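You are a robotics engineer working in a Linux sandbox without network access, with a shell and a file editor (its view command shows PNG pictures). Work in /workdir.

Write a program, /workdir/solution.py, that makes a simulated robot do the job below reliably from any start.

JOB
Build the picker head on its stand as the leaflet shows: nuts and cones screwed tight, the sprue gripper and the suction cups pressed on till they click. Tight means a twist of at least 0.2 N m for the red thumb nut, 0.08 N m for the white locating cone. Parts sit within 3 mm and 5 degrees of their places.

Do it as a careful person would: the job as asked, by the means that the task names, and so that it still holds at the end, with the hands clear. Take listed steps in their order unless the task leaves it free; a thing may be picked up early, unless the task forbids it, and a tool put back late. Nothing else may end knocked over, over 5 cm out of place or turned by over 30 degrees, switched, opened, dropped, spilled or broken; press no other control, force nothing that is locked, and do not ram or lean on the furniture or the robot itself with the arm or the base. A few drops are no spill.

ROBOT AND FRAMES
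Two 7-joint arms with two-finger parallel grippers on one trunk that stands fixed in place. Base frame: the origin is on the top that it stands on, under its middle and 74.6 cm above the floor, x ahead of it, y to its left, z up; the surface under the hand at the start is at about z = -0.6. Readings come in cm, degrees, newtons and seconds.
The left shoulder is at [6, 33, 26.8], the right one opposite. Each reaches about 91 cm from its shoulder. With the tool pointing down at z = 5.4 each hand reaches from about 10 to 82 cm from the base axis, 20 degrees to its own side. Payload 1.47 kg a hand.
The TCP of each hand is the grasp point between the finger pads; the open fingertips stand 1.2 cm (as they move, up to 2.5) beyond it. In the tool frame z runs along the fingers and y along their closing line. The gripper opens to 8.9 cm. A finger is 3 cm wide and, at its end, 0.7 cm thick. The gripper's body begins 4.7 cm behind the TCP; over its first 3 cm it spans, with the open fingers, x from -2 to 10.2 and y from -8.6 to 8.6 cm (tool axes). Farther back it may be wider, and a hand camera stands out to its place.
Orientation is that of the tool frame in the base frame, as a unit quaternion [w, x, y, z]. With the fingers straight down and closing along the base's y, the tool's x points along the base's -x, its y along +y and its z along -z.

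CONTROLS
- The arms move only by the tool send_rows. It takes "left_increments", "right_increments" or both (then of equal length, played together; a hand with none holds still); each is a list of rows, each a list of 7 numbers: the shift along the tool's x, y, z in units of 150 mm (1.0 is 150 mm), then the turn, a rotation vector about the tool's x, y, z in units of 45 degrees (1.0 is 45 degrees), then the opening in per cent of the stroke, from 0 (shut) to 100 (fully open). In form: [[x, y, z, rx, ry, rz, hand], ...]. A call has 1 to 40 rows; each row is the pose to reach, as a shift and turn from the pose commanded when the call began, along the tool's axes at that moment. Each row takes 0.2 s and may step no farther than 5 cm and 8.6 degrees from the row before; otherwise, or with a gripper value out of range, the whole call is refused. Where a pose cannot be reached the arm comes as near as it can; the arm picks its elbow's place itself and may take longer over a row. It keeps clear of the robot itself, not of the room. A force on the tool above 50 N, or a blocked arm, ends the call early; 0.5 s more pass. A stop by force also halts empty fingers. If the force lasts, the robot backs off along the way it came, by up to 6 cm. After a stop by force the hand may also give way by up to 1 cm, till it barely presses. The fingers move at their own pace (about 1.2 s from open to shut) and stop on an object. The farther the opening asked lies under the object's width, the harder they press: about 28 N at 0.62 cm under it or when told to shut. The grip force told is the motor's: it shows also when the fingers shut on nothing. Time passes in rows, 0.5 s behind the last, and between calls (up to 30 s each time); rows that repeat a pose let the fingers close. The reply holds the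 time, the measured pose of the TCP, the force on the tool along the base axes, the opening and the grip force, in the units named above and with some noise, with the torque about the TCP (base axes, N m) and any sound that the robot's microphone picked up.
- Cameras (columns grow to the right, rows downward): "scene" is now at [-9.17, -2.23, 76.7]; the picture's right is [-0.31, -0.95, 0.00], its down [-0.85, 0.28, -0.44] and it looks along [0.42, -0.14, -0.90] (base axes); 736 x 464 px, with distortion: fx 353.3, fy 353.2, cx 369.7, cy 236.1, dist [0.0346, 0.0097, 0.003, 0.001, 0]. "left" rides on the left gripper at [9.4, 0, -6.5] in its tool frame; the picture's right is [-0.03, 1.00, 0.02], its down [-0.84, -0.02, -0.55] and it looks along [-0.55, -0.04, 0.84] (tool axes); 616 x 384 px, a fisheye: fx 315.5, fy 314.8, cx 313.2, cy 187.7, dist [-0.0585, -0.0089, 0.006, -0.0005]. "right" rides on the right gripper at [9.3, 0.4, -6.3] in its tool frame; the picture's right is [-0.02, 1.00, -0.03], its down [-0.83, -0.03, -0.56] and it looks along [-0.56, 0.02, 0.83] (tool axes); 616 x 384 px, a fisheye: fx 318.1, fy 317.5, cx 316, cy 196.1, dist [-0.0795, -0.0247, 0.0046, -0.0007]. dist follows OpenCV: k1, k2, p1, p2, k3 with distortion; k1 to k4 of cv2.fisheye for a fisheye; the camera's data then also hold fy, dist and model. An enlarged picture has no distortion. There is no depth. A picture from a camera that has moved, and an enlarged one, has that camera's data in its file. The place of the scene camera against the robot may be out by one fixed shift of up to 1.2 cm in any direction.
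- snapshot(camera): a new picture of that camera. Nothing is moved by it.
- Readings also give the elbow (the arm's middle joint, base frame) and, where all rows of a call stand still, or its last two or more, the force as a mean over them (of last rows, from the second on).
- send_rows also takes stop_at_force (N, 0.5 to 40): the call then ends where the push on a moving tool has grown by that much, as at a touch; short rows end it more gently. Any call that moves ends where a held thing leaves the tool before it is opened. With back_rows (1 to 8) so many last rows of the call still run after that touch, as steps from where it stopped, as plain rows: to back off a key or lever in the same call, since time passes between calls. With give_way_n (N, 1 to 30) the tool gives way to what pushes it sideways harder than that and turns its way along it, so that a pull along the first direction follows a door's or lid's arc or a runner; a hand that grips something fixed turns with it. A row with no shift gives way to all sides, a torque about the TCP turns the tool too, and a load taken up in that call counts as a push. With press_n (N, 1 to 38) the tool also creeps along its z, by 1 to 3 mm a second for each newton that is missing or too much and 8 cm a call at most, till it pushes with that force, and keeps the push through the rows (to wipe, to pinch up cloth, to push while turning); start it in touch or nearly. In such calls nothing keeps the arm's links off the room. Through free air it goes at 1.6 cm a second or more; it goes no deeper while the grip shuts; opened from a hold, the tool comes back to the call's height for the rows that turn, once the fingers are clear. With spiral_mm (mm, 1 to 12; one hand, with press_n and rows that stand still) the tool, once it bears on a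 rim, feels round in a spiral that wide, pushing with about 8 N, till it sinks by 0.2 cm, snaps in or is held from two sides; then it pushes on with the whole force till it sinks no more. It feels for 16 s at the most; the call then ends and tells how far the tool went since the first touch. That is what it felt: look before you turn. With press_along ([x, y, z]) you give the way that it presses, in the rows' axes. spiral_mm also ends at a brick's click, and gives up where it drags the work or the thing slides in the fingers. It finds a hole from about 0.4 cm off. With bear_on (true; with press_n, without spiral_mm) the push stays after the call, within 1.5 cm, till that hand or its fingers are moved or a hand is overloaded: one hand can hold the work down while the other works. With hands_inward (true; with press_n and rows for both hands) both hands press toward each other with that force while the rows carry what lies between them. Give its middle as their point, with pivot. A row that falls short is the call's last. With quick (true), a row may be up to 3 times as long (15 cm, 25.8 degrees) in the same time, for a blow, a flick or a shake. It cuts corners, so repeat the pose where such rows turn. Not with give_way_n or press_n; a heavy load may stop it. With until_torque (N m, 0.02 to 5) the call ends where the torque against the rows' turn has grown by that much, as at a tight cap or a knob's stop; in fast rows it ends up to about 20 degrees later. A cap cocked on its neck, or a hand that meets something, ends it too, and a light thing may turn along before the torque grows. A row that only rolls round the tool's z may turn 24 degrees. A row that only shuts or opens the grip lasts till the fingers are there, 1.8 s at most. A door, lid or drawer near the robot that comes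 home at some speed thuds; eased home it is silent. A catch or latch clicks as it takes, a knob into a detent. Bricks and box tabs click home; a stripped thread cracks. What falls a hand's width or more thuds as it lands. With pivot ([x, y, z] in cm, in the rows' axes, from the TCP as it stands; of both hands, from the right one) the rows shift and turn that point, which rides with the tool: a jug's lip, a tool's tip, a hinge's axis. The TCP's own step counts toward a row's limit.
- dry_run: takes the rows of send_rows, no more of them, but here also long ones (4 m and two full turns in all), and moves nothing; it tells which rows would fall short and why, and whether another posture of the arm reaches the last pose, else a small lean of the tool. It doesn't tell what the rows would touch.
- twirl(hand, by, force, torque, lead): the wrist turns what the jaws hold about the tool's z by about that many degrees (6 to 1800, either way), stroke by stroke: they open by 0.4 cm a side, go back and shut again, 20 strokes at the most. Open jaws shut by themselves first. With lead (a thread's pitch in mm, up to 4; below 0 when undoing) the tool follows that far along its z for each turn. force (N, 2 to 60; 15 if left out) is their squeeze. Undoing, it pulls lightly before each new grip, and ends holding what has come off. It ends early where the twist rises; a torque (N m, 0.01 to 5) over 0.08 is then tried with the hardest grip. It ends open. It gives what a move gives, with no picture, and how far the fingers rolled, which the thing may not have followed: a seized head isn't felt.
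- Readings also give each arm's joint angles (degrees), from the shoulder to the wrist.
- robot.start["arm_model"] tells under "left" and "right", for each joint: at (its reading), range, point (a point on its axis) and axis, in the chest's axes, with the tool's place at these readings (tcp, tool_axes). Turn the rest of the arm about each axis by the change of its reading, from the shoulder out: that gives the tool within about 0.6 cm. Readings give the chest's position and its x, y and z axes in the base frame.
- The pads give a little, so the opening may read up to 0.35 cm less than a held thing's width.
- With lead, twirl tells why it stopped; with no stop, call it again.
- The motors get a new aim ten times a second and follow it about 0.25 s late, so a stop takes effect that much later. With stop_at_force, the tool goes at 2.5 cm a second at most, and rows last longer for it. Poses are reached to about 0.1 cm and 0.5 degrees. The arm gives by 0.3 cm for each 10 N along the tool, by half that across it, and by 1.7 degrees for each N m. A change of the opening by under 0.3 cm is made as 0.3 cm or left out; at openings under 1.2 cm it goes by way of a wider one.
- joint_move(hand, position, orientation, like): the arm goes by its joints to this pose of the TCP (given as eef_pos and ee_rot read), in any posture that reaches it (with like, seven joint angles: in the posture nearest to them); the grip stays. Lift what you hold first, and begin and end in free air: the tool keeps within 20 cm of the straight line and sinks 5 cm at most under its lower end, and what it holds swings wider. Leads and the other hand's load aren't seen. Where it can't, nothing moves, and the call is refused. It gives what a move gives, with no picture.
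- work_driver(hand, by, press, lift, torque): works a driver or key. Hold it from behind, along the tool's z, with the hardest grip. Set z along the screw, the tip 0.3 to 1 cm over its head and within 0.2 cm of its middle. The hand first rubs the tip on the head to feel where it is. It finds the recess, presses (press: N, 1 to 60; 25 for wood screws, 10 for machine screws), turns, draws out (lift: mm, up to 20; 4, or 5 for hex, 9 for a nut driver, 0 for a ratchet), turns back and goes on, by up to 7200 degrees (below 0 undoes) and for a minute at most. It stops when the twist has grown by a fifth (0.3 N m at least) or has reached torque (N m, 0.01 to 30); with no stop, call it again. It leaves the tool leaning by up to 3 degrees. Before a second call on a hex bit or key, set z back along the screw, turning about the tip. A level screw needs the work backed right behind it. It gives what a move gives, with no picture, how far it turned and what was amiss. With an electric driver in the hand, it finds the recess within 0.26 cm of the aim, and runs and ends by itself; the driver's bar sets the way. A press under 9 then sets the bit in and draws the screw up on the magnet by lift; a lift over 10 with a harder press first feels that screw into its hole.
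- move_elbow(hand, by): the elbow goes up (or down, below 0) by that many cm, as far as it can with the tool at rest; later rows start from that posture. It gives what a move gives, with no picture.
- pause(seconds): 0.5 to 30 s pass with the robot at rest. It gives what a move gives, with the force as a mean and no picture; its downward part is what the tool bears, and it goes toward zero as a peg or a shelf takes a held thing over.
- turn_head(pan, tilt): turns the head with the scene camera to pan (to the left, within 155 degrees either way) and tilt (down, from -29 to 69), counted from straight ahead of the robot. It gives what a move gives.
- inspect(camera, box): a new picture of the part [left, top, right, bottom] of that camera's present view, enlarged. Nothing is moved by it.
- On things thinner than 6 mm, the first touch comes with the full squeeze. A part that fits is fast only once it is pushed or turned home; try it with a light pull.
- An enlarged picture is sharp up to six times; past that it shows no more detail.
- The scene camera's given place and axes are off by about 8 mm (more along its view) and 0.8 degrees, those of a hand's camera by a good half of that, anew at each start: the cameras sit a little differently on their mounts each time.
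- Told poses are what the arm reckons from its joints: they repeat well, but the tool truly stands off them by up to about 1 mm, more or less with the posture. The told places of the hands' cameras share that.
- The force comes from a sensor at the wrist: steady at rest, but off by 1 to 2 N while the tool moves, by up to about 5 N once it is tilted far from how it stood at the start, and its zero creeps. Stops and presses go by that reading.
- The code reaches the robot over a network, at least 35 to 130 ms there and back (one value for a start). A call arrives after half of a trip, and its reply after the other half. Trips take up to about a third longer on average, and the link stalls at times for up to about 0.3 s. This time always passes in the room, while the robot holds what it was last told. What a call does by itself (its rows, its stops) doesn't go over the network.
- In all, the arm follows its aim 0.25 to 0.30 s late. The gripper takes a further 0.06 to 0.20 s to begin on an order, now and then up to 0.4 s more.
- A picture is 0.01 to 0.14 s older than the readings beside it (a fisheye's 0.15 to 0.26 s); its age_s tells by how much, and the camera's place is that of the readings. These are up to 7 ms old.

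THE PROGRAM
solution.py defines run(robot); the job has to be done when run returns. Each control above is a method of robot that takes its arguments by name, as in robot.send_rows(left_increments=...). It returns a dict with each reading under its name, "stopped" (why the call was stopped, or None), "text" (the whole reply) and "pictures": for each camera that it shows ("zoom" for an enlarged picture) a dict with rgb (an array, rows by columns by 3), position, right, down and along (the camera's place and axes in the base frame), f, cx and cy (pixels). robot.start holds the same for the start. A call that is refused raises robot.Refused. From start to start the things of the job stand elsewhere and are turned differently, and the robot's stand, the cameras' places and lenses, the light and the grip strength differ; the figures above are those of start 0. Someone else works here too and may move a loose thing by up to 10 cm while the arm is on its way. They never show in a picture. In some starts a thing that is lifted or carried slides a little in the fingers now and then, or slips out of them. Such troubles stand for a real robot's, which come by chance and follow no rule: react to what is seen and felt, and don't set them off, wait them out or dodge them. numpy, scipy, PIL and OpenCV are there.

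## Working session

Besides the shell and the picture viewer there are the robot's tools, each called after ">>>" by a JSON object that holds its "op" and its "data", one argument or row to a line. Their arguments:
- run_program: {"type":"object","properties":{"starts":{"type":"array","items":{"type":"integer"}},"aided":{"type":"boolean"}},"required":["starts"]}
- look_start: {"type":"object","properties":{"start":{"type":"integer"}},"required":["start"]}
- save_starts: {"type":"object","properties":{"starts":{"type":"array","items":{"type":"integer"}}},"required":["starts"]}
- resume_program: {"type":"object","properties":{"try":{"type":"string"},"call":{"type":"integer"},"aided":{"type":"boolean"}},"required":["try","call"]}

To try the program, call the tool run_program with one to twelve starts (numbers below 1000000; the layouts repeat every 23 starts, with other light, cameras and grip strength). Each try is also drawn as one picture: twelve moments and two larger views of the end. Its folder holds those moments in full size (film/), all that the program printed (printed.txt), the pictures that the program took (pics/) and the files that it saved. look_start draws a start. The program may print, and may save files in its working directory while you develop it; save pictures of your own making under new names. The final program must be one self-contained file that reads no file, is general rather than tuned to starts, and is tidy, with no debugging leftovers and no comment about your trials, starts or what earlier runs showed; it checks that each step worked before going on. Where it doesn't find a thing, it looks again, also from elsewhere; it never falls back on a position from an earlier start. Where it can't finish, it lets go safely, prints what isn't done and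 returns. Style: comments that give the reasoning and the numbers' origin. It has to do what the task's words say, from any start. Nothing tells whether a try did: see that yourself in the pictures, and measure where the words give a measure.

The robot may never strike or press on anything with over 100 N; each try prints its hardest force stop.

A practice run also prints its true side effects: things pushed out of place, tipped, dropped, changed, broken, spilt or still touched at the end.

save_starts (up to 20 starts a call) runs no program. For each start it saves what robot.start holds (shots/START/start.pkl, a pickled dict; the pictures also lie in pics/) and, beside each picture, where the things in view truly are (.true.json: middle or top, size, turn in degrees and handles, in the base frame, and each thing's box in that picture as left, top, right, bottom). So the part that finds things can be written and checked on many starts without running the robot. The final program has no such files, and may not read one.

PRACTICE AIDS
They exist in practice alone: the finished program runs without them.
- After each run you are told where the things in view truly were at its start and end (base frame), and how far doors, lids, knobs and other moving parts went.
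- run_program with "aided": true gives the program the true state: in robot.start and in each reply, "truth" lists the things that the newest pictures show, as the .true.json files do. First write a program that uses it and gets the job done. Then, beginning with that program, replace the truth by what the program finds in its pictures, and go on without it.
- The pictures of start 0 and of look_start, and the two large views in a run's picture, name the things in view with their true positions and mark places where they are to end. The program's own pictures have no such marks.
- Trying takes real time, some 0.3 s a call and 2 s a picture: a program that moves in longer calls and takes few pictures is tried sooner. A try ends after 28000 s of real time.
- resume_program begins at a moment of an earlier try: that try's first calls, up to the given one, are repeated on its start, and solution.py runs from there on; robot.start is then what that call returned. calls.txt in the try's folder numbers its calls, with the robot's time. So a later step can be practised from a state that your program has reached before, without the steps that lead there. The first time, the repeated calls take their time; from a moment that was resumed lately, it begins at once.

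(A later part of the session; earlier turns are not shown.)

```bash
cd /workdir && cat src/g_planner.py
```

```text
# ---------------------------------------------------------------- planning

HOVER = 7.0                  # the hand comes in a straight line from this far
LEVERS = np.radians([55, 55, 20, 40, 25, 25, 11])      # cm that the hand goes per degree of a joint
COLUMN_BALLS = 8             # so many of an arm's first balls stay where they are


def ball_gap(some, others):
    return (cdist(some[:, :3], others[:, :3]) - some[:, 3:] - others[:, 3]).min()


def shortest_way(places, tolls, is_clear):
    """The stops from place 0 to place 1, or None. A leg is checked only when it is needed."""
    lengths, queue, reached = cdist(places, places), [(0, 0, [0])], set()
    while queue:
        _, gone, way = heapq.heappop(queue)
        if way[-1] in reached or (len(way) > 1 and not is_clear(*way[-2:])):
            continue
        if way[-1] == 1:
            return way[1:]
        reached.add(way[-1])
        for k in {1, *np.argsort(lengths[way[-1]])[:28].tolist()} - reached:
            so_far = gone + lengths[way[-1], k] + tolls[k]
            heapq.heappush(queue, (so_far + lengths[k, 1], so_far, [*way, k]))
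    return None


def levelling(held, pitch):
    """How a held part would lean if let go at a pitch of the tool, and the pitch that spares it
    the tipping."""
    part = held.moved(Pose(pointing_down(0, pitch)))
    tipping = turn_onto(part.upward, Z)
    return angle_between(tipping @ part.pose.axis, Z), pitch + turn_vector(tipping)[1]


def fall_of(held, width, pitch):
    """Leaning pads can't bring every part all the way down: how far it has to be let fall."""
    tool = Pose(pointing_down(0, pitch))
    hand = np.vstack(hand_balls(round(width, 1)))
    return max(held.moved(tool).bottom + 0.05 - (tool(hand[:, :3])[:, 2] - hand[:, 3]).min(), 0)


def ways_to_set_down(held, width):
    """Lean, pitch and fall, the most upright first. Past these pitches the hand meets the bench."""
    ways = {(round(lean), round(pitch, 1))
            for lean, pitch in (levelling(held, pitch) for pitch in (0, -36, 36, 66))}
    for lean, pitch in sorted(ways, key=lambda way: (way[0], abs(way[1]))):
        if -38 < pitch < 68 and (fall := fall_of(held, width, pitch)) < 1.3:
            yield lean, pitch, fall


def squared(held):
    """A part as the closing fingers leave it: in their middle, and flat against the pads."""
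    axis = held.pose.axis
    normals = [axis, unit(Y - axis[1] * axis)] if held.kind.is_round else held.pose.R.T
    normal = max((side * normal for normal in normals for side in SIDES), key=lambda n: n[1])
    held = held.at(held.pose.turned(turn_onto(normal, Y), held.grip_point))
    return held.shifted(-held.middle[1] * Y)


def closings(part):
    """The tool's yaws at which level fingers close squarely on a part, and its width there."""
    if part.spins_freely:
        return [(yaw, part.size[1]) for yaw in range(0, 360, 15)]
    axes = [Z, np.cross(part.pose.axis, Z), part.pose.axis] if part.kind.is_round else part.pose.R.T
    return [(heading(axis) + side, size) for axis, size in zip(axes, part.size)
            if abs(axis[2]) < 0.7 and size < FULL_OPENING - 1 for side in (-90, 90)]


@dataclass(frozen=True)
class Grip:
    """A way to take a part."""
    yaw: float
    pitch: float = 0
    aside: float = 0             # the fingers' level shift along their pads, from the grip point
    rise: float = 0              # the share of its usual depth that the grip gives up

    def closing(self, part):
        if part.spins_freely:
            return self.yaw, part.size[1]
        return min(closings(part), key=lambda closing: abs(wrap(closing[0] - self.yaw)))

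    def serves_to_mount(self, part):
        return (not self.pitch and not self.rise and abs(self.aside) < (3 if part.kind is RAIL else 0.95)
                and self.closing(part)[1] == part.size[1])

    def holding(self, part):
        """The part in the tool's frame, and its width between the fingers."""
        return squared(part.moved(self.pose(part).inverse())), self.closing(part)[1]

    def least_lean(self, part):
        """How near to upright the part can be set down. Only a squat one bears a short fall."""
        return min((lean for lean, _, fall in ways_to_set_down(*self.holding(part))
                    if not fall or part.kind in (NUT, CUP)), default=np.inf)

    def pose(self, part):
        """The grip point comes to the middle of the level line across the 3.1 cm pads. Leaning
        pads reach it with a corner, which goes deeper, but stays 2.2 mm over the bench."""
        yaw, width = self.closing(part)
        depth = part.grip_point[2] - part.bottom - (0.22 if self.pitch else 0.3)
        usual = part.scale * (part.kind.grip_z - part.kind.tip_z) + 0.7 * bool(self.pitch)
        depth = (1 - self.rise) * min(depth, usual if part.lean < 45 else 1.1)
        sine, cosine = abs(np.sin(np.radians(self.pitch))), np.cos(np.radians(self.pitch))
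        from_corner = min(depth / max(sine, 1e-6), 3.1) / 2
        R = pointing_down(yaw, self.pitch)
        in_tool = [np.sign(self.pitch) * (from_corner - 1.55),
                   (part.grip_point - part.middle) @ R[:, 1],
                   fingertip(width) - (depth - from_corner * sine) / cosine]
        return Pose(R, part.grip_point - R @ in_tool + self.aside * toward(yaw))


def any_grip(grip):
    return True


@dataclass
class Reach:
    """A hand's pose at its work, with the straight way there."""
    arm: Arm
    pose: Pose
    back: np.ndarray             # from the pose to where the straight way begins
    opening: float
    cost: float = 0

    @property
    def hover(self):
        return self.pose.shifted(self.back)


class Planner:
    def __init__(self, room, arms):
        self.room, self.arms = room, arms
        self.shunned = []        # reaches that went badly
        self.random = np.random.default_rng(0)

    @contextmanager
    def trying(self, reach):
        """A reach that ends in trouble costs more from then on, so that another gets its turn."""
        try:
            yield
        except Trouble:
            self.shunned.append(reach)
            raise

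    def other(self, arm):
        return self.arms[arm is self.arms[0]]

    def hand(self, pose, opening):
        return [np.c_[pose(group[:, :3]), share * group[:, 3]]
                for group, share in zip(hand_balls(round(opening, 1)), (1, self.room.caution))]

    def whole_arm(self, arm, joints):
        fingers, palm = self.hand(arm.forward(joints)[0], FULL_OPENING)
        return np.vstack([*arm.balls(joints), fingers[::15], palm[::7]])

    def gaps(self, arm, pose, joints, opening, obstacles, load=None, other=None):
        """The gaps left over the bench, about the fingers, the hand, the arm and the load, and
        between the links. Without `other`, only the other arm's column counts: the rest can yield."""
        fingers, palm = self.hand(pose, opening)
        carried = balls(load.moved(pose).skin(0.6) if load else np.empty((0, 3)), 0)
        yield self.room.floor_gap(np.vstack([fingers, palm, carried]))
        yield self.room.gap(fingers, obstacles)
        yield self.room.gap(palm, obstacles)
        column, upper, fore, wrist = arm.balls(joints)
        margin = self.room.caution * SELF_GAP
        links = np.vstack([upper, fore, wrist]) + [0, 0, 0, margin]
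        yield min(self.room.gap(links, obstacles), self.room.floor_gap(wrist))
        if load:
            yield self.room.gap(carried, obstacles)
        hand = np.vstack([fingers[::3], palm, carried[::3]])
        other = column * [1, -1, 1, 1] + [0, 0, 0, margin] if other is None else other
        yield min(ball_gap(hand, np.vstack([column, upper, fore, other])) - margin,
                  ball_gap(wrist, np.vstack([column, upper])) - margin,
                  ball_gap(links, other) - margin, AMPLE)

    def price(self, reach, obstacles):
        """Add what narrow gaps and a cramped arm cost; infinite if the reach can't be made."""
        arm, worst, postures = reach.arm, 0, []
        for share in (0, 1, 0.25, 0.6):
            pose, cost = reach.pose.shifted(share * reach.back), 0
            postures.append(arm.posture(pose))
            if postures[-1] is None or np.ptp(postures, 0).max() > 220:
                return np.inf
            for k, gap in enumerate(self.gaps(arm, pose, postures[-1], reach.opening, obstacles)):
                if gap < 0:
                    return np.inf
                if k:            # to come near the bench is a reach's purpose
                    cost += 1 / (gap + 0.3) - 1 / (AMPLE + 0.3)
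            worst = max(worst, cost)
        to_limits = abs(postures[0][:, None] - arm.limits).min()
        again = sum(5 if norm(turn_vector(old.pose.R.T @ reach.pose.R)) < 25 else 2
                    for old in self.shunned if old.arm is arm and norm(old.pose.p - reach.pose.p) < 4)
        return reach.cost + worst + max(25 - to_limits, 0) / 15 + again

    @staticmethod
    def cheapest(options, price):
        """The option (a reach, then its details) of least price, or None. A price is never
        under the reach's own cost, so the search can end early."""
        best, least = None, np.inf
        for option in sorted(options, key=lambda option: option[0].cost):
            if option[0].cost + 0.15 >= least:
                break
            cost = price(*option)
            if cost < least:
                best, least = (replace(option[0], cost=cost), *option[1:]), cost
        return best

    def picking(self, part, arms, suits, try_hard=True, but=()):
        """The best reach and grip for a part, among the grips that suit, or None."""
        obstacles, bodies = self.room.obstacles([part, *but]), list(self.room.gaps_round(part, but))
        most = 7.4 if part.kind is RAIL else 1.2       # farther aside, the pads would miss it

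        def options(grips):
            for grip in filter(suits, grips):
                pose, width = grip.pose(part), grip.closing(part)[1]
                backs = (Z, -pose.axis) if grip.pitch else (Z,)
                for arm, slack, back in itertools.product(arms, (1.4, 0.6), backs):
                    cost = (abs(grip.pitch) / 40 + 2.6 * (grip.aside / most) ** 2 + 2 * (width > 3.5)
                            + 0.6 * (slack < 1) + 0.2 * (back is not Z)
                            + abs(level_distance(pose.p, arm.shoulder) - 40) / 60)
                    yield Reach(arm, pose, HOVER * back, width + slack, cost), grip

        def price(reach, grip):
            cost = self.price(reach, obstacles)
            if cost == np.inf or not self.room.can_shift(part, reach.back, but):
                return np.inf
            seen = in_sight(part.skin(1.0), reach.hover(reach.arm.mount.p), bodies)
            return cost + 4 * (1 - seen.mean())

        yaws, asides = [yaw for yaw, _ in closings(part)], most * np.array([0, 0.3, -0.3, 0.7, -0.7])
        usual = itertools.product(yaws, (0, 15, -15, 27, -27, -35, 40, 52, 62), asides)
        # In a tight corner, the few grips that fit may lie between the usual ones.
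        odd = self.random.uniform([0, -37, -most, 0], [360, 55, most, 0.8], (1200 * try_hard, 4))
        odd[::3, 1::2] = 0
        return (self.cheapest(options(itertools.starmap(Grip, usual)), price)
                or self.cheapest(options(itertools.starmap(Grip, odd)), price))

    def mounting(self, arms, seat):
        """The best reach from above to a seat, such that what the hand holds fits there, or None."""
        options = []
        for arm, (yaw, width), slack in itertools.product(arms, closings(seat), (1.0, 0.6)):
            pose = Grip(yaw, 0, arm.load.grip_point[0] if arm.load else 0).pose(seat)
            if Grip(yaw).serves_to_mount(seat):
                # The camera sees most of the stand when it hangs over the stand's middle.
                cost = (level_distance(pose(arm.mount.p), self.room.stand.middle) / 10
                        + 0.6 * (slack < 1) + 2 * (level_distance(arm.pose.p, pose.p) > 10))
                options.append((Reach(arm, pose, (seat.kind.entry + HOVER) * Z, width + slack, cost),))
        obstacles = self.room.obstacles()
        best = self.cheapest(options, lambda reach: self.price(reach, obstacles))
        return best and best[0]

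    def can_twirl(self, reach):
        """A twirl may roll the hand all the way round; it minds the robot, but not the room."""
        obstacles = self.room.obstacles(ROBOT_BASE)
        return all(self.room.gap(self.hand(reach.pose @ Pose(turn(Z, roll)), reach.opening)[1],
                                 obstacles) > 0 for roll in range(0, 360, 10))

    def direct(self, seat, parts):
        """The part, reach and grip that best fill a seat in one go; None if all are awkward."""
        plans = []
        for arm in self.arms:
            mounting = self.mounting([arm], seat)
            for part in parts:
                if mounting and part.kind is seat.kind and part.lean < 10:
                    best = self.picking(part, [arm], lambda grip: grip.serves_to_mount(part))
                    if best and best[0].cost < 6:
                        plans.append((best[0].cost + mounting.cost, part, *best))
        return min(plans, key=lambda plan: plan[0])[1:] if plans else None

    def will_be_shut_in(self, part):
        """The rails overhang the plate: would a part be hard to take when its turn comes?"""
        if level_distance(part.middle, self.room.stand.middle) > 17 or part.kind is RAIL:
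            return False
        later, step = copy.copy(self.room), KINDS.index(part.kind)
        later.built = [later.seat(kind, place) for kind in KINDS[:step + 1] for place in kind.seats]
        later.loose = [other for other in later.loose if other.kind in KINDS[step:]]
        best = Planner(later, self.arms).picking(part, self.arms, any_grip)
        return not best or best[0].cost > 4

    def putting(self, arm, held, width, near, but=()):
        """The best reach that sets a held part on the bench, as near to upright as can be, or None."""
        obstacles, spots = self.room.obstacles(but), self.room.free_spots(self.arms, near)

        def price(reach):
            part = held.moved(reach.pose)
            if self.room.gap(balls(part.skin(1.0), 1.5), obstacles) < 0:
                return np.inf
            cost, part = self.price(reach, obstacles), part.settled(self.room.level)
            if cost < np.inf and part.lean > 10:         # it has to be taken up once more
                cost += 3 * (not self.picking(
                    part, self.arms, lambda grip: grip.least_lean(part) < part.lean - 45, False))
            return cost

        for _, pitch, fall in ways_to_set_down(held, width):
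            options = []
            for (rank, spot), yaw in itertools.product(enumerate(spots), range(0, 360, 30)):
                part = held.moved(Pose(pointing_down(yaw, pitch)))
                pose = Pose(pointing_down(yaw, pitch), spot - [*part.middle[:2], part.bottom - fall])
                for slant in range(1 + (abs(pitch) > 10)):
                    back, cost = HOVER * unit(Z - slant * pose.axis), rank / 4 + 0.1 * slant
                    options.append((Reach(arm, pose, back, width + 1.4, cost),))
            best = self.cheapest(options, price)
            if best:
                return best[0]
        return None

    def moving(self, part):
        """The reach and the grip by which to take a part to a roomy spot, nearer to upright if
        that can be done, or None."""
        def suits(grip):
            return grip not in failed and grip.least_lean(part) < most_lean

        for most_lean in (max(part.lean - 45, 10), 190):
            failed = []
            while len(failed) < 6 and (best := self.picking(part, self.arms, suits)):
                reach, grip = best
                held, width = grip.holding(part)
                put = self.putting(reach.arm, held, width, part.middle, [part])
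                if put and held.moved(put.pose).lean < most_lean:
                    return best
                failed.append(grip)
        return None

    def nudging(self, part):
        """A reach that sets the shut fingertips beside a part, and the level push that brings it
        to where a grip fits, or at least elsewhere; or None."""
        obstacles, but_part = self.room.obstacles(), self.room.obstacles([part])
        fingers, options = hand_balls(0)[0][:, :3], []
        for ahead in map(toward, heading(self.room.stand.pose.R[:, 0]) + np.arange(0, 360, 15)):
            for length in (2, 4, 7):
                if not self.room.can_shift(part, length * ahead):
                    break
                cost = 4 * (not self.picking(part.shifted(length * ahead), self.arms, any_grip,
                                             False, [part])) - length / 4
                for yaw, pitch, roll, aside, up in self.random.uniform(
                        [0, -35, -35, -0.5, 0.2], [360, 60, 35, 0.5, 1.1], (40, 5)):
                    R = pointing_down(yaw, *self.random.random() * np.array([pitch, roll]))
                    tips = fingers @ R.T
                    at = part.middle + aside * part.radius * np.cross(Z, ahead) - fingertip(0) * R[:, 2]
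                    at[2] = max(part.bottom, part.middle[2] - 1.2) + up - tips[:, 2].min()
                    while part.distance(tips + at, 1).min() < 0.25:
                        at -= 0.15 * ahead
                    back = HOVER * unit(Z - 2 * self.random.random() * R[:, 2])
                    options += [(Reach(arm, Pose(R, at), back, 0, cost), length * ahead)
                                for arm in self.arms]

        def price(reach, push):
            cost = self.price(reach, obstacles)
            for share in (1, 0.6, 0.3):
                if cost < np.inf:
                    on = replace(reach, pose=reach.pose.shifted(share * push))
                    cost = max(cost, self.price(on, but_part))
            return cost

        return self.cheapest(options, price)

    def route(self, arm, goal, other_joints):
        """Postures through which an arm gets to another with room to spare, or None. They are
        sought among raised and drawn-in forms of both ends, then among blends of those."""
        obstacles, other = self.room.obstacles(), self.whole_arm(self.other(arm), other_joints)

        def toll(joints):
            """A load is carried low: should it slip, it then bounces less far."""
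            return 5 + 4 * bool(arm.load) * max(arm.forward(joints)[0].p[2] - 15, 0)

        def gaps(joints):
            return np.array([*self.gaps(arm, arm.forward(joints)[0], joints, arm.opening, obstacles,
                                        arm.load, other)])

        def is_free(joints):
            """Only near an end may a gap be under 1 cm, and hardly narrower than it is there."""
            needed = [at_end - 0.12 for end, at_end in ends if norm((joints - end) * LEVERS) < 8]
            found = gaps(joints)
            return all(found > np.min([*needed, np.ones_like(found)], 0))

        @lru_cache(maxsize=None)
        def is_clear(a, b):
            count = norm((stops[a] - stops[b]) * LEVERS) // 1.5
            shares = np.arange(1, count + 1) * 0.618 % 1        # well spread from the first on
            return all(is_free(stops[a] + share * (stops[b] - stops[a])) for share in shares)

        if abs(goal - arm.joints).max() < 8 and norm(arm.forward(goal)[0].p - arm.pose.p) < 0.3:
            return []
        stops = [arm.joints, goal]
        ends = [(end, gaps(end)) for end in stops]
        if ends[1][1].min() < -0.05:
            return None
        # A twirl leaves the elbow swung out; the shoulder alone lifts the hand from any posture.
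        more = [arm.joints - lift * arm.senses * (np.arange(7) == 1) for lift in (12, 25)]
        for end in (arm.pose, arm.forward(goal)[0]):
            bearing = heading(end.p - arm.shoulder)
            yaws = heading(end.R[:, 1]) + 90 - bearing, 90, -90
            more += [arm.posture(end.shifted(rise * Z)) for rise in (5, 12, 24)]
            more += [arm.posture(arm.perch(bearing, reach, height, yaw)) for yaw in yaws
                     for reach, height in ((30, 15), (32, 22), (21, 42), (36, 42))]
        for _ in range(3):
            stops += [joints for joints in more if joints is not None and is_free(joints)]
            way = shortest_way(np.array(stops) * LEVERS, list(map(toll, stops)), is_clear)
            if way:
                return [stops[k] for k in way]
            a, b = self.random.choice(stops, (2, 100))
            more = a + self.random.random((100, 1)) * (b - a) + self.random.normal(0, 15, a.shape)
            more = np.clip(more * (np.arange(7) != 2), *arm.limits.T)
        return None

    def parkings(self, arm, work):
        """Postures in which an arm leaves room for the other's balls: the best, and then
        others that point clearly elsewhere."""
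        obstacles, found = self.room.obstacles(), []
        for bearing, reach, yaw in itertools.product(range(-165, 61, 15), (26, 40), (0, 90, -90)):
            pose = arm.perch(arm.inward * bearing, reach, 40, yaw)
            joints = arm.posture(pose)
            if joints is not None and min(self.gaps(arm, pose, joints, arm.opening, obstacles)) > 1.5:
                gap = ball_gap(self.whole_arm(arm, joints)[COLUMN_BALLS:], work)
                if gap > SELF_GAP:
                    # Drawn in, an arm leans its elbow back over the work.
                    cost = abs(bearing + 75) / 60 + abs(yaw) / 300 - reach / 20
                    found.append((cost - min(gap, 7), joints))
        while found:
            best = min(found, key=lambda pair: pair[0])[1]
            yield best
            found = [(cost, joints) for cost, joints in found if abs(joints[0] - best[0]) > 50]
```

```bash
cd /workdir && cat src/d_arm.py src/f_room.py
```

```text
# ---------------------------------------------------------------- the arms

def between(corners, step, degrees):
    """Poses along straight lines from the first corner (left out) through the others."""
    poses = []
    for a, b in zip(corners, corners[1:]):
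        count = max(norm(b.p - a.p) / step, norm(turn_vector(a.R.T @ b.R)) / degrees, 1)
        poses += [a.towards(b, share) for share in np.linspace(0, 1, int(np.ceil(count)) + 1)[1:]]
    return poses


class Trouble(Exception):
    """A step did not go as planned. With `look_again`, things may lie elsewhere now."""

    def __init__(self, what, look_again=True):
        super().__init__(what)
        self.look_again = look_again


class NoRoom(Trouble):
    """No plan keeps the margins."""


class Link:
    """The line to the robot; it keeps the newest readings and counts the clicks heard."""

    def __init__(self, robot):
        self.robot, self.readings, self.clicks = robot, dict(robot.start), 0

    def __call__(self, control, **arguments):
        try:
            reply = getattr(self.robot, control)(**arguments)
        except self.robot.Refused as refusal:
            raise Trouble(f"the robot refused: {refusal}", look_again=False) from refusal
        self.readings.update(reply)
        self.clicks += any(line.startswith("heard") and ("snap" in line or "click" in line)
                           for line in reply["text"].splitlines())
        return reply


class Arm:
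    def __init__(self, link, name):
        self.link, self.name = link, name
        start = link.robot.start
        model, chest = start["arm_model"][name], np.array(start["chest position"])
        self.zero = np.array(model["at"])
        self.limits = np.array(model["range"]) + np.outer([5, 3, 5, 1, 5, 5, 8], [1, -1])
        self.points, self.axes = np.array(model["point"]) + chest, unit(np.array(model["axis"]))
        self.tool = Pose(np.array(model["tool_axes"]).T, model["tcp"] + chest)
        upright, points, axes = self.forward(np.zeros(7))
        self.shoulder, self.senses = points[0], np.sign(axes.sum(1))
        self.links = points[3] - points[0], points[5] - points[3], upright.p - points[5]
        self.opening = FULL_OPENING
        self.load = None                                  # the part held, in the tool's frame
        self.inward = -np.sign(self.shoulder[1])          # the arms are mirror images
        self.camera = Camera()
        self.lens = View(start["pictures"][name], self.camera)
        self.mount = self.pose.inverse() @ self.lens.told

    def reading(self, what):
        return np.array(self.link.readings[f"{self.name}_{what}"], float)

    @property
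    def pose(self):
        w, x, y, z = self.reading("ee_rot")
        return Pose(Rotation.from_quat([x, y, z, w]).as_matrix(), self.reading("eef_pos"))

    @property
    def joints(self):
        return self.reading("joint angles")

    @property
    def width(self):
        return float(self.reading("gripper_width"))

    def forward(self, joints):
        """The tool's pose, and a point and the direction of each joint's axis."""
        R, shift, points, axes = np.eye(3), np.zeros(3), [], []
        for point, axis, angle in zip(self.points, self.axes, joints - self.zero):
            points.append(R @ point + shift)
            axes.append(R @ axis)
            R = R @ turn(axis, angle)
            shift = points[-1] - R @ point
        return Pose(R, shift) @ self.tool, np.array(points), np.array(axes)

    def balls(self, joints):
        """Balls that fill the arm: its column, its upper arm, its forearm and its wrist."""
        tool, points, axes = self.forward(joints)
        axes = axes * self.senses[:, None]
        shoulder, elbow, wrist = points[1::2]
        out, up, across, on = axes[1] * self.inward, axes[2], -axes[3] * self.inward, axes[4]

        def chain(radius, *corners):
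            return balls(np.vstack([spaced(a, b, 4.1) for a, b in zip(corners, corners[1:])]), radius)

        return (chain(5, shoulder - 24 * Z, shoulder),
                chain(5.3, shoulder - out, shoulder + 8 * out, shoulder + 8 * out + 15 * up,
                      shoulder + 13 * up, shoulder + 22 * up),
                chain(4.9, elbow - 2 * across, elbow + 7 * across, wrist + 6 * across - 24 * on,
                      wrist - 20 * on, wrist - 10 * on),
                chain(4.2, wrist - 8 * on, wrist + 4 * axes[5], wrist - 4 * axes[5], wrist,
                      tool(-25 * Z), tool(-17 * Z)))

    def posture(self, goal):
        """Joint angles for a pose with the elbow straight up and the wrist least bent, or None.

        Each angle of the last joint fixes the wrist's place and so the arm's triangle. The
        right one is where the forearm stands square to the axis of the sixth joint."""
        upper, fore, hand = self.links
        l1, l2 = norm(upper), norm(fore)

        def solve(q7):
            x6 = -np.cos(q7)[:, None] * goal.R[:, 0] + np.sin(q7)[:, None] * goal.R[:, 1]
            y6 = -np.sin(q7)[:, None] * goal.R[:, 0] - np.cos(q7)[:, None] * goal.R[:, 1]
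            x, y, z = (goal.p - hand[2] * goal.axis - hand[0] * x6 - self.shoulder).T
            q1, slope, span = np.arctan2(y, x), np.arctan2(np.hypot(x, y), z), norm([x, y, z], axis=0)
            c1, c2 = ((a * a + span ** 2 - b * b) / (2 * a * span) for a, b in ((l1, l2), (l2, l1)))
            q2 = slope - np.arccos(np.clip(c1, -1, 1)) - np.arctan2(upper[0], upper[2])
            lean = slope + np.arccos(np.clip(c2, -1, 1)) - np.arctan2(fore[0], fore[2])
            x4 = np.c_[np.cos(lean) * np.cos(q1), np.cos(lean) * np.sin(q1), -np.sin(lean)]
            z4 = np.c_[np.sin(lean) * np.cos(q1), np.sin(lean) * np.sin(q1), np.cos(lean)]
            q5 = np.arctan2(-(x4 * y6).sum(1), y6[:, 1] * np.cos(q1) - y6[:, 0] * np.sin(q1))
            q6 = np.arctan2(-(z4 * x6).sum(1), z4 @ goal.axis)
            joints = np.degrees([q1, q2, 0 * q1, lean - q2, q5, q6, q7]).T * self.senses
            return joints, (z4 * y6).sum(1), c1 < 0.995

        grid = np.linspace(-np.pi, np.pi, 91)
        skew = solve(grid)[1]
        k = np.flatnonzero(skew[:-1] * skew[1:] <= 0)
        joints, skew, reached = solve(grid[k] + (grid[1] - grid[0]) * skew[k] / (skew[k] - skew[k + 1]))
        free = (joints > self.limits[:, 0]) & (joints < self.limits[:, 1])
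        joints = joints[reached & free.all(1) & (abs(skew) < 0.02) & (abs(joints[:, 4]) < 115)]
        return joints[abs(joints[:, 4]).argmin()] if len(joints) else None

    def perch(self, bearing, reach, height, yaw=0):
        """A pose with the fingers down, by its bearing and its reach from this arm's column.
        At yaw 0 the camera is on the far side, and the last joint in the middle of its range."""
        return Pose(pointing_down(bearing + 180 + yaw),
                    [*(self.shoulder + reach * toward(bearing))[:2], height])

    def rows(self, poses):
        here, percent = self.pose.inverse(), 100 * self.opening / FULL_OPENING
        return [[*(by.p / 15).tolist(), *(turn_vector(by.R) / 45).tolist(), percent]
                for by in (here @ pose for pose in poses)]

    def send(self, rows, **options):
        return self.link("send_rows", **{f"{self.name}_increments": rows}, **options)

    def follow(self, corners, step=3.0, **options):
        """Through the poses in straight lines, `step` cm or 7 degrees a row at most."""
        poses = between([self.pose, *corners], step, 7)
        # 24 rows turn by less than half a turn, so a row's rotation vector is never in doubt.
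        for k in range(0, len(poses), 24):
            reply = self.send(self.rows(poses[k:k + 24]), **options)
            if reply["stopped"]:
                break
        return reply

    def slide(self, goal, step=2.0, **options):
        return self.follow([goal], step, **options)

    def stay(self, count=1, **options):
        return self.send([[0.0] * 6 + [100 * self.opening / FULL_OPENING]] * count, **options)

    def set_opening(self, opening):
        self.opening = float(np.clip(opening, 0, FULL_OPENING))
        return self.stay()

    def is_gripping(self):
        """Empty fingers reach the opening asked and stop pressing; even a soft cup takes 5 N.
        Rubber may spring back for a moment, so slack fingers get time to close again."""
        for _ in range(3):
            if self.reading("grasp_force") > 2:
                return True
            self.stay(2)
        return False

    def bear_down(self, most):
        """Push by about 2 N more at each step; tells whether it came to a click or to that force.
        The loaded arm also gives sideways, by 2 mm for each 10 N. That would tip the work, so
        each step steers it back."""
        start, clicks, rows = self.pose, self.link.clicks, []
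        for _ in range(36):
            rows += self.rows([Pose(start.R, [*start.p[:2], self.pose.p[2] - 0.15])])
            if self.send(rows[-1:])["stopped"]:
                return self.link.clicks > clicks
            is_done = self.link.clicks > clicks or self.reading("contact_force")[2] > most
            if is_done or self.pose.p[2] < start.p[2] - 1:
                break
        # Rows count from the pose commanded, not from the one reached: all steps are taken back.
        back = -np.sum(rows, 0)[:6]
        self.send([[*(share * back).tolist(), rows[0][6]] for share in (0.3, 0.6, 1)])
        return is_done

    def swing(self, joints):
        """Straight through the joints' space, in legs so short that the robot takes no detour.
        Rows would let the elbow drift, so they serve only where a leg is refused."""
        start = self.joints
        count = int(abs(joints - start)[:6].max() / 45) + 1
        for leg in np.linspace(start, joints, 6 * count + 1)[1:].reshape(count, 6, 7):
            poses = [self.forward(step)[0] for step in leg]
            x, y, z, w = Rotation.from_matrix(poses[-1].R).as_quat().tolist()
            try:
                reply = self.link("joint_move", hand=self.name, position=poses[-1].p.tolist(),
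                                  orientation=[w, x, y, z], like=leg[-1].tolist())
            except Trouble:
                reply = self.follow(poses)
            self.check_arrival(reply, poses[-1])

    def glide(self, goal, step=2.0):
        """A straight move through free air."""
        self.check_arrival(self.slide(goal, step), goal)

    def check_arrival(self, reply, goal):
        self.check_grip()
        if reply["stopped"] or norm(self.pose.p - goal.p) > 1:
            raise Trouble(f"the {self.name} arm was held up", look_again=bool(reply["stopped"]))

    def check_grip(self):
        if self.load and not self.is_gripping():
            name, self.load = self.load.kind.name, None
            raise Trouble(f"the {name} left the fingers")

    def can_follow(self, corners):
        """The robot's own word on a straight way, by its model of itself."""
        rows = self.rows(between([self.pose, *corners], 3, 20))
        reply = self.link("dry_run", **{f"{self.name}_increments": rows})
        return "would fall short" not in reply["text"]

    def picture(self, point=None, radius=None):
        """A picture from this hand, enlarged to a ball about a point if one is given."""
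        if point is None:
            return self.link("snapshot", camera=self.name)["pictures"][self.name]
        local = (self.pose @ self.mount @ self.camera.fix).local(point)
        half = np.clip(self.lens.focal[0] * np.arctan(radius / norm(local)), 40, 190)
        middle = np.clip(self.lens.pixels(local), half, self.lens.size - half)
        box = np.r_[middle - half, middle + half].astype(int).tolist()
        return self.link("inspect", camera=self.name, box=box)["pictures"]["zoom"]
# ---------------------------------------------------------------- the room

AMPLE = 2.0                  # a gap beyond this is as good as any
SELF_GAP = 0.5               # what the robot itself keeps between its links


class Room:
    """What is known of the robot's surroundings. The bench stands in a corner, with a wall
    along its far edge and one along its right end."""

    def __init__(self, bench):
        self.bench = bench
        self.level = TALLEST_THING            # until the bench has been looked over
        self.stand = self.leaflet = self.rack = self.clutter = None
        self.loose, self.built = [], []
        self.caution = 1.0                    # the share of the usual margins that is kept

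    @property
    def scale(self):
        return self.stand.scale

    def fixtures(self):
        foot = self.stand and replace(self.stand, shape=STAND_FOOT)
        return [body for body in (self.stand, foot, self.rack, self.leaflet, *self.built) if body]

    def bodies(self, but=()):
        return [b for b in (*self.fixtures(), *self.loose, *ROBOT_BASE) if b not in but]

    def obstacles(self, but=()):
        """Each obstacle with the margin that its uncertain place calls for."""
        margins = {self.leaflet: 1.0, self.clutter: 0.5, self.rack: 0.15,
                   MAST[0]: SELF_GAP, MAST[1]: SELF_GAP}
        return [(body, self.caution * margins.get(body, 0))
                for body in (*self.bodies(but), self.clutter) if body]

    def seat(self, kind, place):
        """A part as it is to sit."""
        return Part(kind.shape, Pose(self.stand.pose.R, self.stand.point(place)), self.scale, kind)

    def floor_gap(self, balls):
        """Well past the bench's edge nothing has been looked at, so the hand stays high there."""
        floor = np.where(inset(self.bench, balls[:, :3]) < -12, TALLEST_THING - 5, self.level)
        return (balls[:, 2] - balls[:, 3] - floor).min()

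    def gap(self, balls, obstacles):
        points, radii = balls[:, :3], balls[:, 3]
        local, half = self.bench.pose.local(points), self.bench.shape.half
        least = np.minimum(half[0] - local[:, 0], half[1] + local[:, 1]) - 3
        middle = points.mean(0)
        size = norm(points - middle, axis=1).max()
        for body, margin in obstacles:
            within = radii.max() + margin + AMPLE
            if norm(body.middle - middle) < body.radius + size + within:
                least = np.minimum(least, body.distance(points, within) - margin)
        return min((least - radii).min(), AMPLE)

    def gaps_round(self, part, but=()):
        """The shapes have no holes, so what a part stands in or on overlaps it; that is left out."""
        skin = part.skin(0.4)
        gaps = {body: body.distance(skin, 0.4).min() for body in self.bodies([part, *but])}
        return {body: gap for body, gap in gaps.items() if gap > -0.2}

    def can_shift(self, part, by, but=()):
        way = np.vstack([part.skin(0.4) + share * by for share in (0.2, 0.45, 0.7, 1)])
        return all(body.distance(way, 0.4).min() > min(gap, 0.2) - 0.15
                   for body, gap in self.gaps_round(part, but).items())

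    def map_fixtures(self, views):
        """The leaflet and the other things that are no parts. Until the stand is measured, the
        parts count as clutter, and the bench as level with the robot's feet."""
        self.leaflet = find_leaflet(views, self.bench, self.level) or self.leaflet
        chart = bench_chart(views, self.bench, 1.0, self.fixtures() + self.loose)
        for body in self.bodies(but=self.loose):
            chart.cross_out(body, 2)
        self.clutter = Clutter(chart, self.level, self.loose)

    def map_parts(self, views, doubted):
        """Find the rack and the loose parts, large ones first: a small pattern also fits on a
        piece of a large thing. `doubted` are places where close looks found nothing.
        Gives the finds that are too unsure for the map."""
        self.rack, self.loose, unsure = None, [], []
        chart = bench_chart(views, self.bench, 0.25, self.fixtures())
        if self.leaflet:
            chart.cross_out(self.leaflet, 1)
        rack = Body(RACK_SHAPE, Pose(p=self.level * Z), self.scale)
        merit, rack = chart.match(rack, chart.mean("pale", rack.middle[2]), rack.middle[2],
                                  range(0, 180, 3))
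        if merit > 0.6:
            near = best_views(views, rack, self.bodies())
            rack = search_body(near, [rack.spun(yaw) for yaw in spaced(-3, 3, 1)], 0.8, 0.2)
            self.rack = fit_body(near, rack, [0.3, 0.3, 0.01, 0.01, 0.01, 2], reach=0.3)[0]
            chart.cross_out(self.rack, 0.8)
        for kind in (RAIL, SPRUE, CONE, STEM, NUT, CUP):
            found, wanted, free = [], self.lacking(kind), chart.free.copy()
            # Glare or a bystander may have a part's colour, so the unsure ones get rivals.
            while sum(sureness > 1 for sureness, _ in found) < wanted > len(found) - 3:
                sureness, part = pick_out(chart, kind, self.scale, self.level, self.bodies())
                if not part:
                    break
                doubts = sum(level_distance(part.middle, place) < 2 for place in doubted)
                is_far = all(norm(part.middle - foot.pose.p) > 60 for foot in ARM_FEET)
                found.append((sureness - 0.2 * (doubts + is_far), part))
                chart.cross_out(part, 0.6)
            chart.free = free
            for sureness, part in sorted(found, key=lambda pair: -pair[0]):
                if sureness > 0.8 and self.lacking(kind):
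                    self.loose.append(part)
                    chart.cross_out(part, 0.6)
                else:
                    unsure.append(part)
        return unsure

    def lacking(self, kind):
        return len(kind.seats) - sum(part.kind is kind for part in self.built + self.loose)

    def lies_on_the_work(self, part):
        skin = part.skin(0.4)
        skin = skin[skin[:, 2] > self.stand.pose.p[2] - 0.3]
        return any((body.distance(skin) < 0.4).any() for body in (self.stand, *self.built))

    def free_spots(self, arms, near):
        """Roomy places on the bench, best first: near a point and in easy reach of both arms."""
        half = self.bench.shape.half - 7
        spots = self.bench.pose(lattice(*(spaced(-h, h, 2) for h in half[:2]), [0]).reshape(-1, 3))
        spots[:, 2] = self.level + 1
        space = np.min([body.distance(spots, 11) - margin for body, margin in self.obstacles()], 0)
        space = np.minimum(space, level_distance(spots, self.stand.middle) - 11)
        cost = np.maximum(10 - space, 0) + level_distance(spots, near) / 15
        cost += np.maximum(15 - inset(self.bench, spots), 0) / 2
        for arm in arms:
            cost += np.maximum(abs(level_distance(spots, arm.shoulder) - 43) - 16, 0) / 2
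        cost += np.maximum(14 - spots[:, 0], 0)         # beside and behind the mast it is cramped
        found = []
        for k in np.argsort(cost):
            if len(found) < 14 and space[k] > 4 and all(norm(spots[k] - s) > 5 for s in found):
                found.append(spots[k])
        return [spot - Z for spot in found]
```

```bash
cd /workdir && cat src/b_shapes.py && cat x7.py && cat x8.py
```

```text
# --------------------------------------------------------------- the parts
# Sizes are in cm, measured from enlarged pictures. The whole kit shares one
# scale factor, which is measured on the stand.

PLATE_HEIGHT = 4.4           # the stand's plate over the bench; its top is the stand's z = 0
RAIL_Y, CONE_X, DOWEL_X, STEM_X = 4.8, 4.4, 3.6, 7.4
STUD_HEIGHT, CONE_STUD_HEIGHT, DOWEL_HEIGHT = 3.95, 1.2, 1.0
SIDES = (-1, 1)


def pin(radius, height, at, count):
    return Lathe([(radius, 0), (radius, height - 0.09), (radius - 0.09, height)], at, count, [0, 2])


PLATE = Box(11.2, 12.4, -1.4, 0, counts=(30, 30, 3))
STAND = Shape([PLATE,
               *(pin(0.39, STUD_HEIGHT, (0, s * RAIL_Y), 24) for s in SIDES),
               *(pin(0.3, CONE_STUD_HEIGHT, (s * CONE_X, 0), 16) for s in SIDES),
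               *(pin(0.295, DOWEL_HEIGHT, (s * DOWEL_X, t * RAIL_Y), 16)
                 for s in SIDES for t in SIDES)],
              [Pocket(2.1, 2.7, 0)])
STAND_FOOT = Shape([Box(12.2, 13.3, -PLATE_HEIGHT, -3.6), Box(11.2, 12.4, -3.6, -1.4)])



def rails_at(*ys, on=None):
    holes = [(0, 0.43), *((s * x, r) for x, r in ((DOWEL_X, 0.325), (STEM_X, 0.53)) for s in SIDES)]
    solids = [Box(17.6, 2.2, 0, 2, (0, y), (30, 6, 4)) for y in ys]
    marks = [Hole((x, y, z), r) for x, r in holes for y in ys for z in (0, 2)]
    return Shape([*on.solids, *solids], [*on.marks, *marks]) if on else Shape(solids, marks)


RAIL_SHAPE, STAND_WITH_RAILS = rails_at(0), rails_at(-RAIL_Y, RAIL_Y, on=STAND)
NUT_SHAPE = Shape([Lathe([(0.8, 0), (0.8, 0.52), (1.26, 0.52), (1.26, 1.6)], count=48, rims=[0, 2, 3])],
                  [Hole((0, 0, z), 0.43, 40) for z in (0, 1.6)])
CONE_SHAPE = Shape([Lathe([(1, 0), (1, 3.8), (0.8, 3.8), (0.8, 4.8), (0.2, 6.6)], count=48,
                          rims=[0, 1, 4])], [Hole((0, 0, 0), 0.33)])
SPRUE_SHAPE = Shape([Box(2, 2.6, 0, 4.6, counts=(10, 14, 20)),
                     *(Box(0.9, 0.6, 4.6, 7, (0, s * 0.7), (4, 3, 8)) for s in SIDES)])
STEM_SHAPE = Shape([Lathe([(0.5, 0), (0.5, 2.4), (0.85, 2.4), (0.85, 3.74), (0.81, 3.78),
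                           (0.35, 3.78), (0.35, 4.5), (0.255, 4.7)], count=40, rims=[0, 2, 4, 5, 7])])
CUP_SHAPE = Shape([Lathe([(0.95, 0), (0.95, 0.9), (1.2, 1.17), (0.97, 1.45), (1.2, 1.75),
                          (0.97, 2.0), (1.3, 2.43)], count=56, rims=[0, 2, 4, 6])])
RACK_SHAPE = Shape([Box(17, 4, 0, 2.8, counts=(30, 8, 4))])
LEAFLET_SHAPE = Shape([Tent(43.5, 20, 27.5)])
TALLEST_THING = 30           # the leaflet at its largest


@dataclass(frozen=True, eq=False)
class Kind:
    """A kind of part. Its z points up as it is mounted; the fingers close along its y."""
    name: str
    shape: Shape
    colour: str
    seats: tuple                 # places of its origin, in the stand's frame
    entry: float                 # its height over the seat where it first meets its mate
    grip_z: float                # the height on it of the middle of the grip
    tip_z: float                 # and of the fingertips, in a grip from above
    rests: tuple                 # the ways it can lie, as turns from upright; the steadiest first

    @property
    def is_round(self):
        return isinstance(self.shape.solids[0], Lathe)


def corner_seats(z):
    return tuple((s * STEM_X, t * RAIL_Y, z) for s in SIDES for t in SIDES)


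UPRIGHT, LYING, UPSIDE_DOWN = (turn(Y, lean) for lean in (0, 90, 180))
RAIL = Kind("rail", RAIL_SHAPE, "pale", tuple((0, s * RAIL_Y, 0) for s in SIDES),
            entry=STUD_HEIGHT, grip_z=1.2, tip_z=0.5, rests=(UPRIGHT, turn(X, 90)))
NUT = Kind("thumb nut", NUT_SHAPE, "red", tuple((0, s * RAIL_Y, 2) for s in SIDES),
           entry=STUD_HEIGHT - 2, grip_z=1.0, tip_z=0.42, rests=(UPRIGHT, LYING, UPSIDE_DOWN))
CONE = Kind("locating cone", CONE_SHAPE, "pale", tuple((s * CONE_X, 0, 0) for s in SIDES),
            entry=CONE_STUD_HEIGHT, grip_z=2.8, tip_z=2.3, rests=(LYING, UPRIGHT))
SPRUE = Kind("sprue gripper", SPRUE_SHAPE, "brass", ((0, 0, -0.9),),
             entry=0.9, grip_z=3.2, tip_z=3.0, rests=(LYING, UPRIGHT, LYING @ turn(Z, 90)))
STEM = Kind("cup stem", STEM_SHAPE, "brass", corner_seats(-0.4),
            entry=2.4, grip_z=3.1, tip_z=2.65, rests=(UPRIGHT, turn(Y, 86)))
CUP = Kind("suction cup", CUP_SHAPE, "blue", corner_seats(3.4),
           entry=0.9, grip_z=1.4, tip_z=0.5, rests=(UPRIGHT, turn(Y, 85), UPSIDE_DOWN))
KINDS = (RAIL, NUT, CONE, SPRUE, STEM, CUP)          # in the leaflet's order

# The twist asked (N m), half as much again as the job's since the wrist also feels rubbing,
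# and the thread's pitch (mm).
TIGHT = {NUT: (0.3, 1.25), CONE: (0.14, 1.0)}
CLICKING = (SPRUE, CUP)
# Lower than this over its seat, a part has found its way: between `entry` and its thread or catch.
SLIDES_TO = {RAIL: 0.35, NUT: 1.15, CONE: 0.75, SPRUE: 0.8, STEM: 0.4, CUP: 0.5}


@dataclass(eq=False)
class Part(Body):
    kind: Kind = None

    @property
    def grip_point(self):
        return self.point(Z * self.kind.grip_z)

    @property
    def size(self):
        return 2 * self.scale * self.shape.half

    @property
    def lean(self):
        return angle_between(self.pose.axis, Z)

    @property
    def spins_freely(self):
        """Whether it stands so straight that the fingers may close on it from any side."""
        return self.kind.is_round and self.size[2] * norm(self.pose.axis[:2]) < 0.8

    @cached_property
    def bottom(self):
        return self.skin(0.4)[:, 2].min()

    @property
    def upward(self):
        """The direction that will point up once it has come to rest, by the least tipping."""
        spins = [180 - heading(self.pose.R[2])] if self.kind.is_round else [0, 180]
        return max((self.pose.R @ (rest @ turn(Z, spin))[2]
                    for rest in self.kind.rests for spin in spins), key=lambda up: up[2])

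    def swung(self, degrees, axis=Z):
        """Turned about the middle of its main piece, the one that bears its colour."""
        about = self.point(self.shape.solids[0].middle)
        return self.at(self.pose.turned(turn(axis, degrees), about))

    def settled(self, level):
        return self.at(self.pose.turned(turn_onto(self.upward, Z), self.middle)).resting_on(level)


# --------------------------------------------------------------- the robot
# Its outline is measured from pictures that each hand took of the rest.

def fixed(*solids, pose=Pose()):
    return Body(Shape(solids), pose)


MAST = [fixed(Lathe([(5.4, -1), (5.4, 5.5), (4, 7.5)]), Box(21.2, 5.4, 7.5, 10.3, (-2.4, 0))),
        fixed(Box(2.4, 2.4, 0, 60), Box(14, 14, 60, 76), pose=Pose(turn(Y, -12), 9 * Z))]
ARM_FOOT = Shape([Box(16.4, 13, -1, 0), Lathe([(6.3, 0), (6.3, 1.2)])])
ARM_FEET = [Body(ARM_FOOT, Pose(p=(6, 33 * s, 0))) for s in SIDES]
ARM_PLUGS = [fixed(Box(7, 7, 0, 6, (-7.5, 0)), pose=foot.pose) for foot in ARM_FEET]
ROBOT_BASE = [*MAST, *ARM_FEET, *ARM_PLUGS]

FULL_OPENING = 8.9
SQUEEZE = 0.62               # so far under a thing's width, the fingers press with 28 N


def fingertip(opening):
    """The tips ride on 5.5 cm links: 1.2 cm past the TCP when open, 2.5 at most."""
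    return np.sqrt(5.5 ** 2 - (opening / 2 - 0.85) ** 2) - 2.97


def finger_shape(opening):
    tip, gap = fingertip(opening), opening / 2
    knuckle = 4.3 + 0.49 * opening + 0.7 * (opening > 1)
    pieces = [(3.1, gap, gap + 0.68, tip - 4, tip),          # pad
              (1.7, gap, gap + 1.25, tip - 4, tip - 1),      # its backing
              (2.9, gap, gap + 1.7, -4.7, tip - 4),          # hinge
              (1.4, gap, (gap + knuckle) / 2 + 0.8, -4.7, tip - 5),
              (1.4, gap, min(knuckle, 8.6), -8.5, tip - 6)]
    return Shape([Box(width, y1 - y0, z0, z1, (0, s * (y0 + y1) / 2))
                  for width, y0, y1, z0, z1 in pieces for s in SIDES])


PALM = Shape([Box(4.4, 10.2, -7, -4.7, (0.2, 0)), Box(7.6, 10.2, -15, -7, (0.1, 0)),
              Box(2.6, 3.4, -12.1, -8.1, (-4.4, 0)),             # plug
              Box(3.6, 3, -10, -5.9, (9.2, 0.2)),                # camera
              Box(6, 1.6, -14.5, -8.5, (6.6, 0.2))])             # its stalk


def balls(points, radius):
    return np.c_[points, np.full(len(points), radius)]


@lru_cache(maxsize=None)
def hand_balls(opening):
    """Points on the fingers and on the rest of the hand, each with the gap that it must keep.
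    The fingers are placed after a close look, so that 1.4 mm will do for them."""
    fingers = finger_shape(min(opening, FULL_OPENING)).solids
    return (np.vstack([balls(solid.skin(0.55), 0.14) for solid in fingers[:4]]),
            np.vstack([*(balls(solid.skin(1.3), 0.6) for solid in fingers[4:]),
                       balls(PALM.skin(1.6), 0.7)]))
def build(self):
    self.prepare(); room=self.room; rng=np.random.default_rng(int(room.stand.pose.p[0]*1000)); cases=[]
    nrails=1 if room.scale>1.05 else 2
    for place in RAIL.seats[:nrails]:
        seat=room.seat(RAIL,place); self.fill(seat); room.built.append(seat)
    for batch in ([RAIL if nrails==1 else CONE,STEM,CUP,NUT],[CONE,SPRUE,CUP,NUT]):
        for kind in batch:
            try:
                plans=[(p,self.planner.picking(p,self.arms,lambda g:not g.pitch,False)) for p in room.loose if p.kind is kind]
                part,(reach,grip)=min([x for x in plans if x[1]],key=lambda x:x[1][0].cost); arm=reach.arm
                self.pick(part,reach,grip)
                off=np.r_[rng.uniform(-5,5),rng.uniform(-4,4),16]
                for y in rng.permutation(12)*30:
                    pose=Pose(pointing_down(y,rng.uniform(-8,8)),room.stand.point(off)); q=arm.posture(pose)
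                    if q is not None and min(self.planner.gaps(arm,pose,q,6,room.obstacles(),arm.load))>1.5: break
                self.travel(arm,pose); arm.load=None; arm.set_opening(6); arm.stay(10)
            except (Trouble,ValueError) as e:
                say('skipped',e)
                try: self.empty_the_hands()
                except Trouble: pass
        wide=self.survey(); close=self.look_around(room.stand.pose.p,13)
        self.case=(wide,close,self.link.readings.get('truth')); dump_state(self,f'{OUT}/c{len(cases)}.gz'); cases.append(0); self.case=None
Job.build=build
NAMES={'rail':RAIL,'nut':NUT,'cone':CONE,'gripper':SPRUE,'stem':STEM,'cup':CUP}
def build(self):
    self.prepare(); room=self.room; pl=self.planner
    def easiest(kind):
        plans=[(p,pl.picking(p,self.arms,lambda g:not g.pitch and not g.aside,False)) for p in room.loose if p.kind is kind]
        return min([x for x in plans if x[1]],key=lambda x:x[1][0].cost)
    def true(arm,part):
        self.look(arm); T=[np.array(t['centre']) for t in self.link.readings['truth'] if NAMES.get(t['name'].split()[-1]) is part.kind]
        return min(T,key=lambda q:norm(q-part.middle))
    part,(reach,grip)=easiest(CUP); arm=reach.arm; arm.set_opening(reach.opening); self.approach(reach); arm.slide(reach.pose.shifted(3*Z),.5); arm.glide(reach.hover)
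    try:
        part=self.locate(arm,part); arm.slide(grip.pose(part),.5,stop_at_force=4); w=part.size[1]
        for name,steps in dict(direct=[-.62],two=[.1,-.62],three=[.05,-.28,-.62],light=[-.3],hard=[-1.0]).items():
            out=[]
            for k in range(6):
                for s in steps: r=arm.set_opening(w+s)
                seq=[f"{arm.width:.1f}/{arm.reading('grasp_force'):.0f}"+'!'*bool(r['stopped'])]
                for _ in range(2): r=arm.stay(2); seq.append(f"{arm.width:.1f}/{arm.reading('grasp_force'):.0f}"+'!'*bool(r['stopped']))
                out.append(' '.join(seq)); arm.set_opening(reach.opening); arm.stay(2)
            say('CUP',name,' | '.join(out))
        self.back_off(arm,reach.back)
    except Trouble as e: say('skipped',e); self.update_map()
    for kind,pitch,across,force in((SPRUE,0,0,3),(SPRUE,35,0,6),(CONE,0,0,3),(CONE,35,0,6),(CONE,0,1,3),(NUT,0,0,3),(NUT,35,1,3),(CUP,0,0,3)):
        try:
            part,(reach,grip)=easiest(kind); arm=reach.arm; top=np.r_[part.grip_point[:2],part.skin(.3)[:,2].max()]; opts=[]
            for yaw in grip.yaw+np.arange(0,360,45):
                R=pointing_down(yaw,pitch); opts.append((Reach(arm,Pose(R,top-R@[-1.55*np.sign(pitch),0,fingertip(0)]),HOVER*Z,0),))
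            reach=pl.cheapest(opts,lambda r:pl.price(r,room.obstacles([part])))[0]
            u=max((toward(grip.closing(part)[0]+90*across+s) for s in(0,180)),key=lambda u:-pl.price(replace(reach,pose=reach.pose.shifted(3*u)),room.obstacles([part])))
            arm.set_opening(0); self.approach(reach); a=true(arm,part); pose=reach.pose.shifted((a-part.middle)*[1,1,0])
            arm.slide(pose.shifted(.7*Z),.5,stop_at_force=4); arm.slide(pose.shifted(-.4*Z),.2,stop_at_force=3); p0=arm.pose.p
            r=arm.slide(arm.pose.shifted(3*u),.2,press_n=force); F=arm.reading('contact_force'); p1=arm.pose.p
            self.back_off(arm,HOVER*Z); b=true(arm,part)
            say('DRAG',kind.name,pitch,across,force,'u',fmt(3*u),'tool',fmt(p1-p0),'part',fmt(b-a),'F',F,r['stopped'])
            room.loose[room.loose.index(part)]=part.shifted((b-part.middle)*[1,1,0])
        except Exception as e: say('skipped',repr(e))
Job.build=build
```

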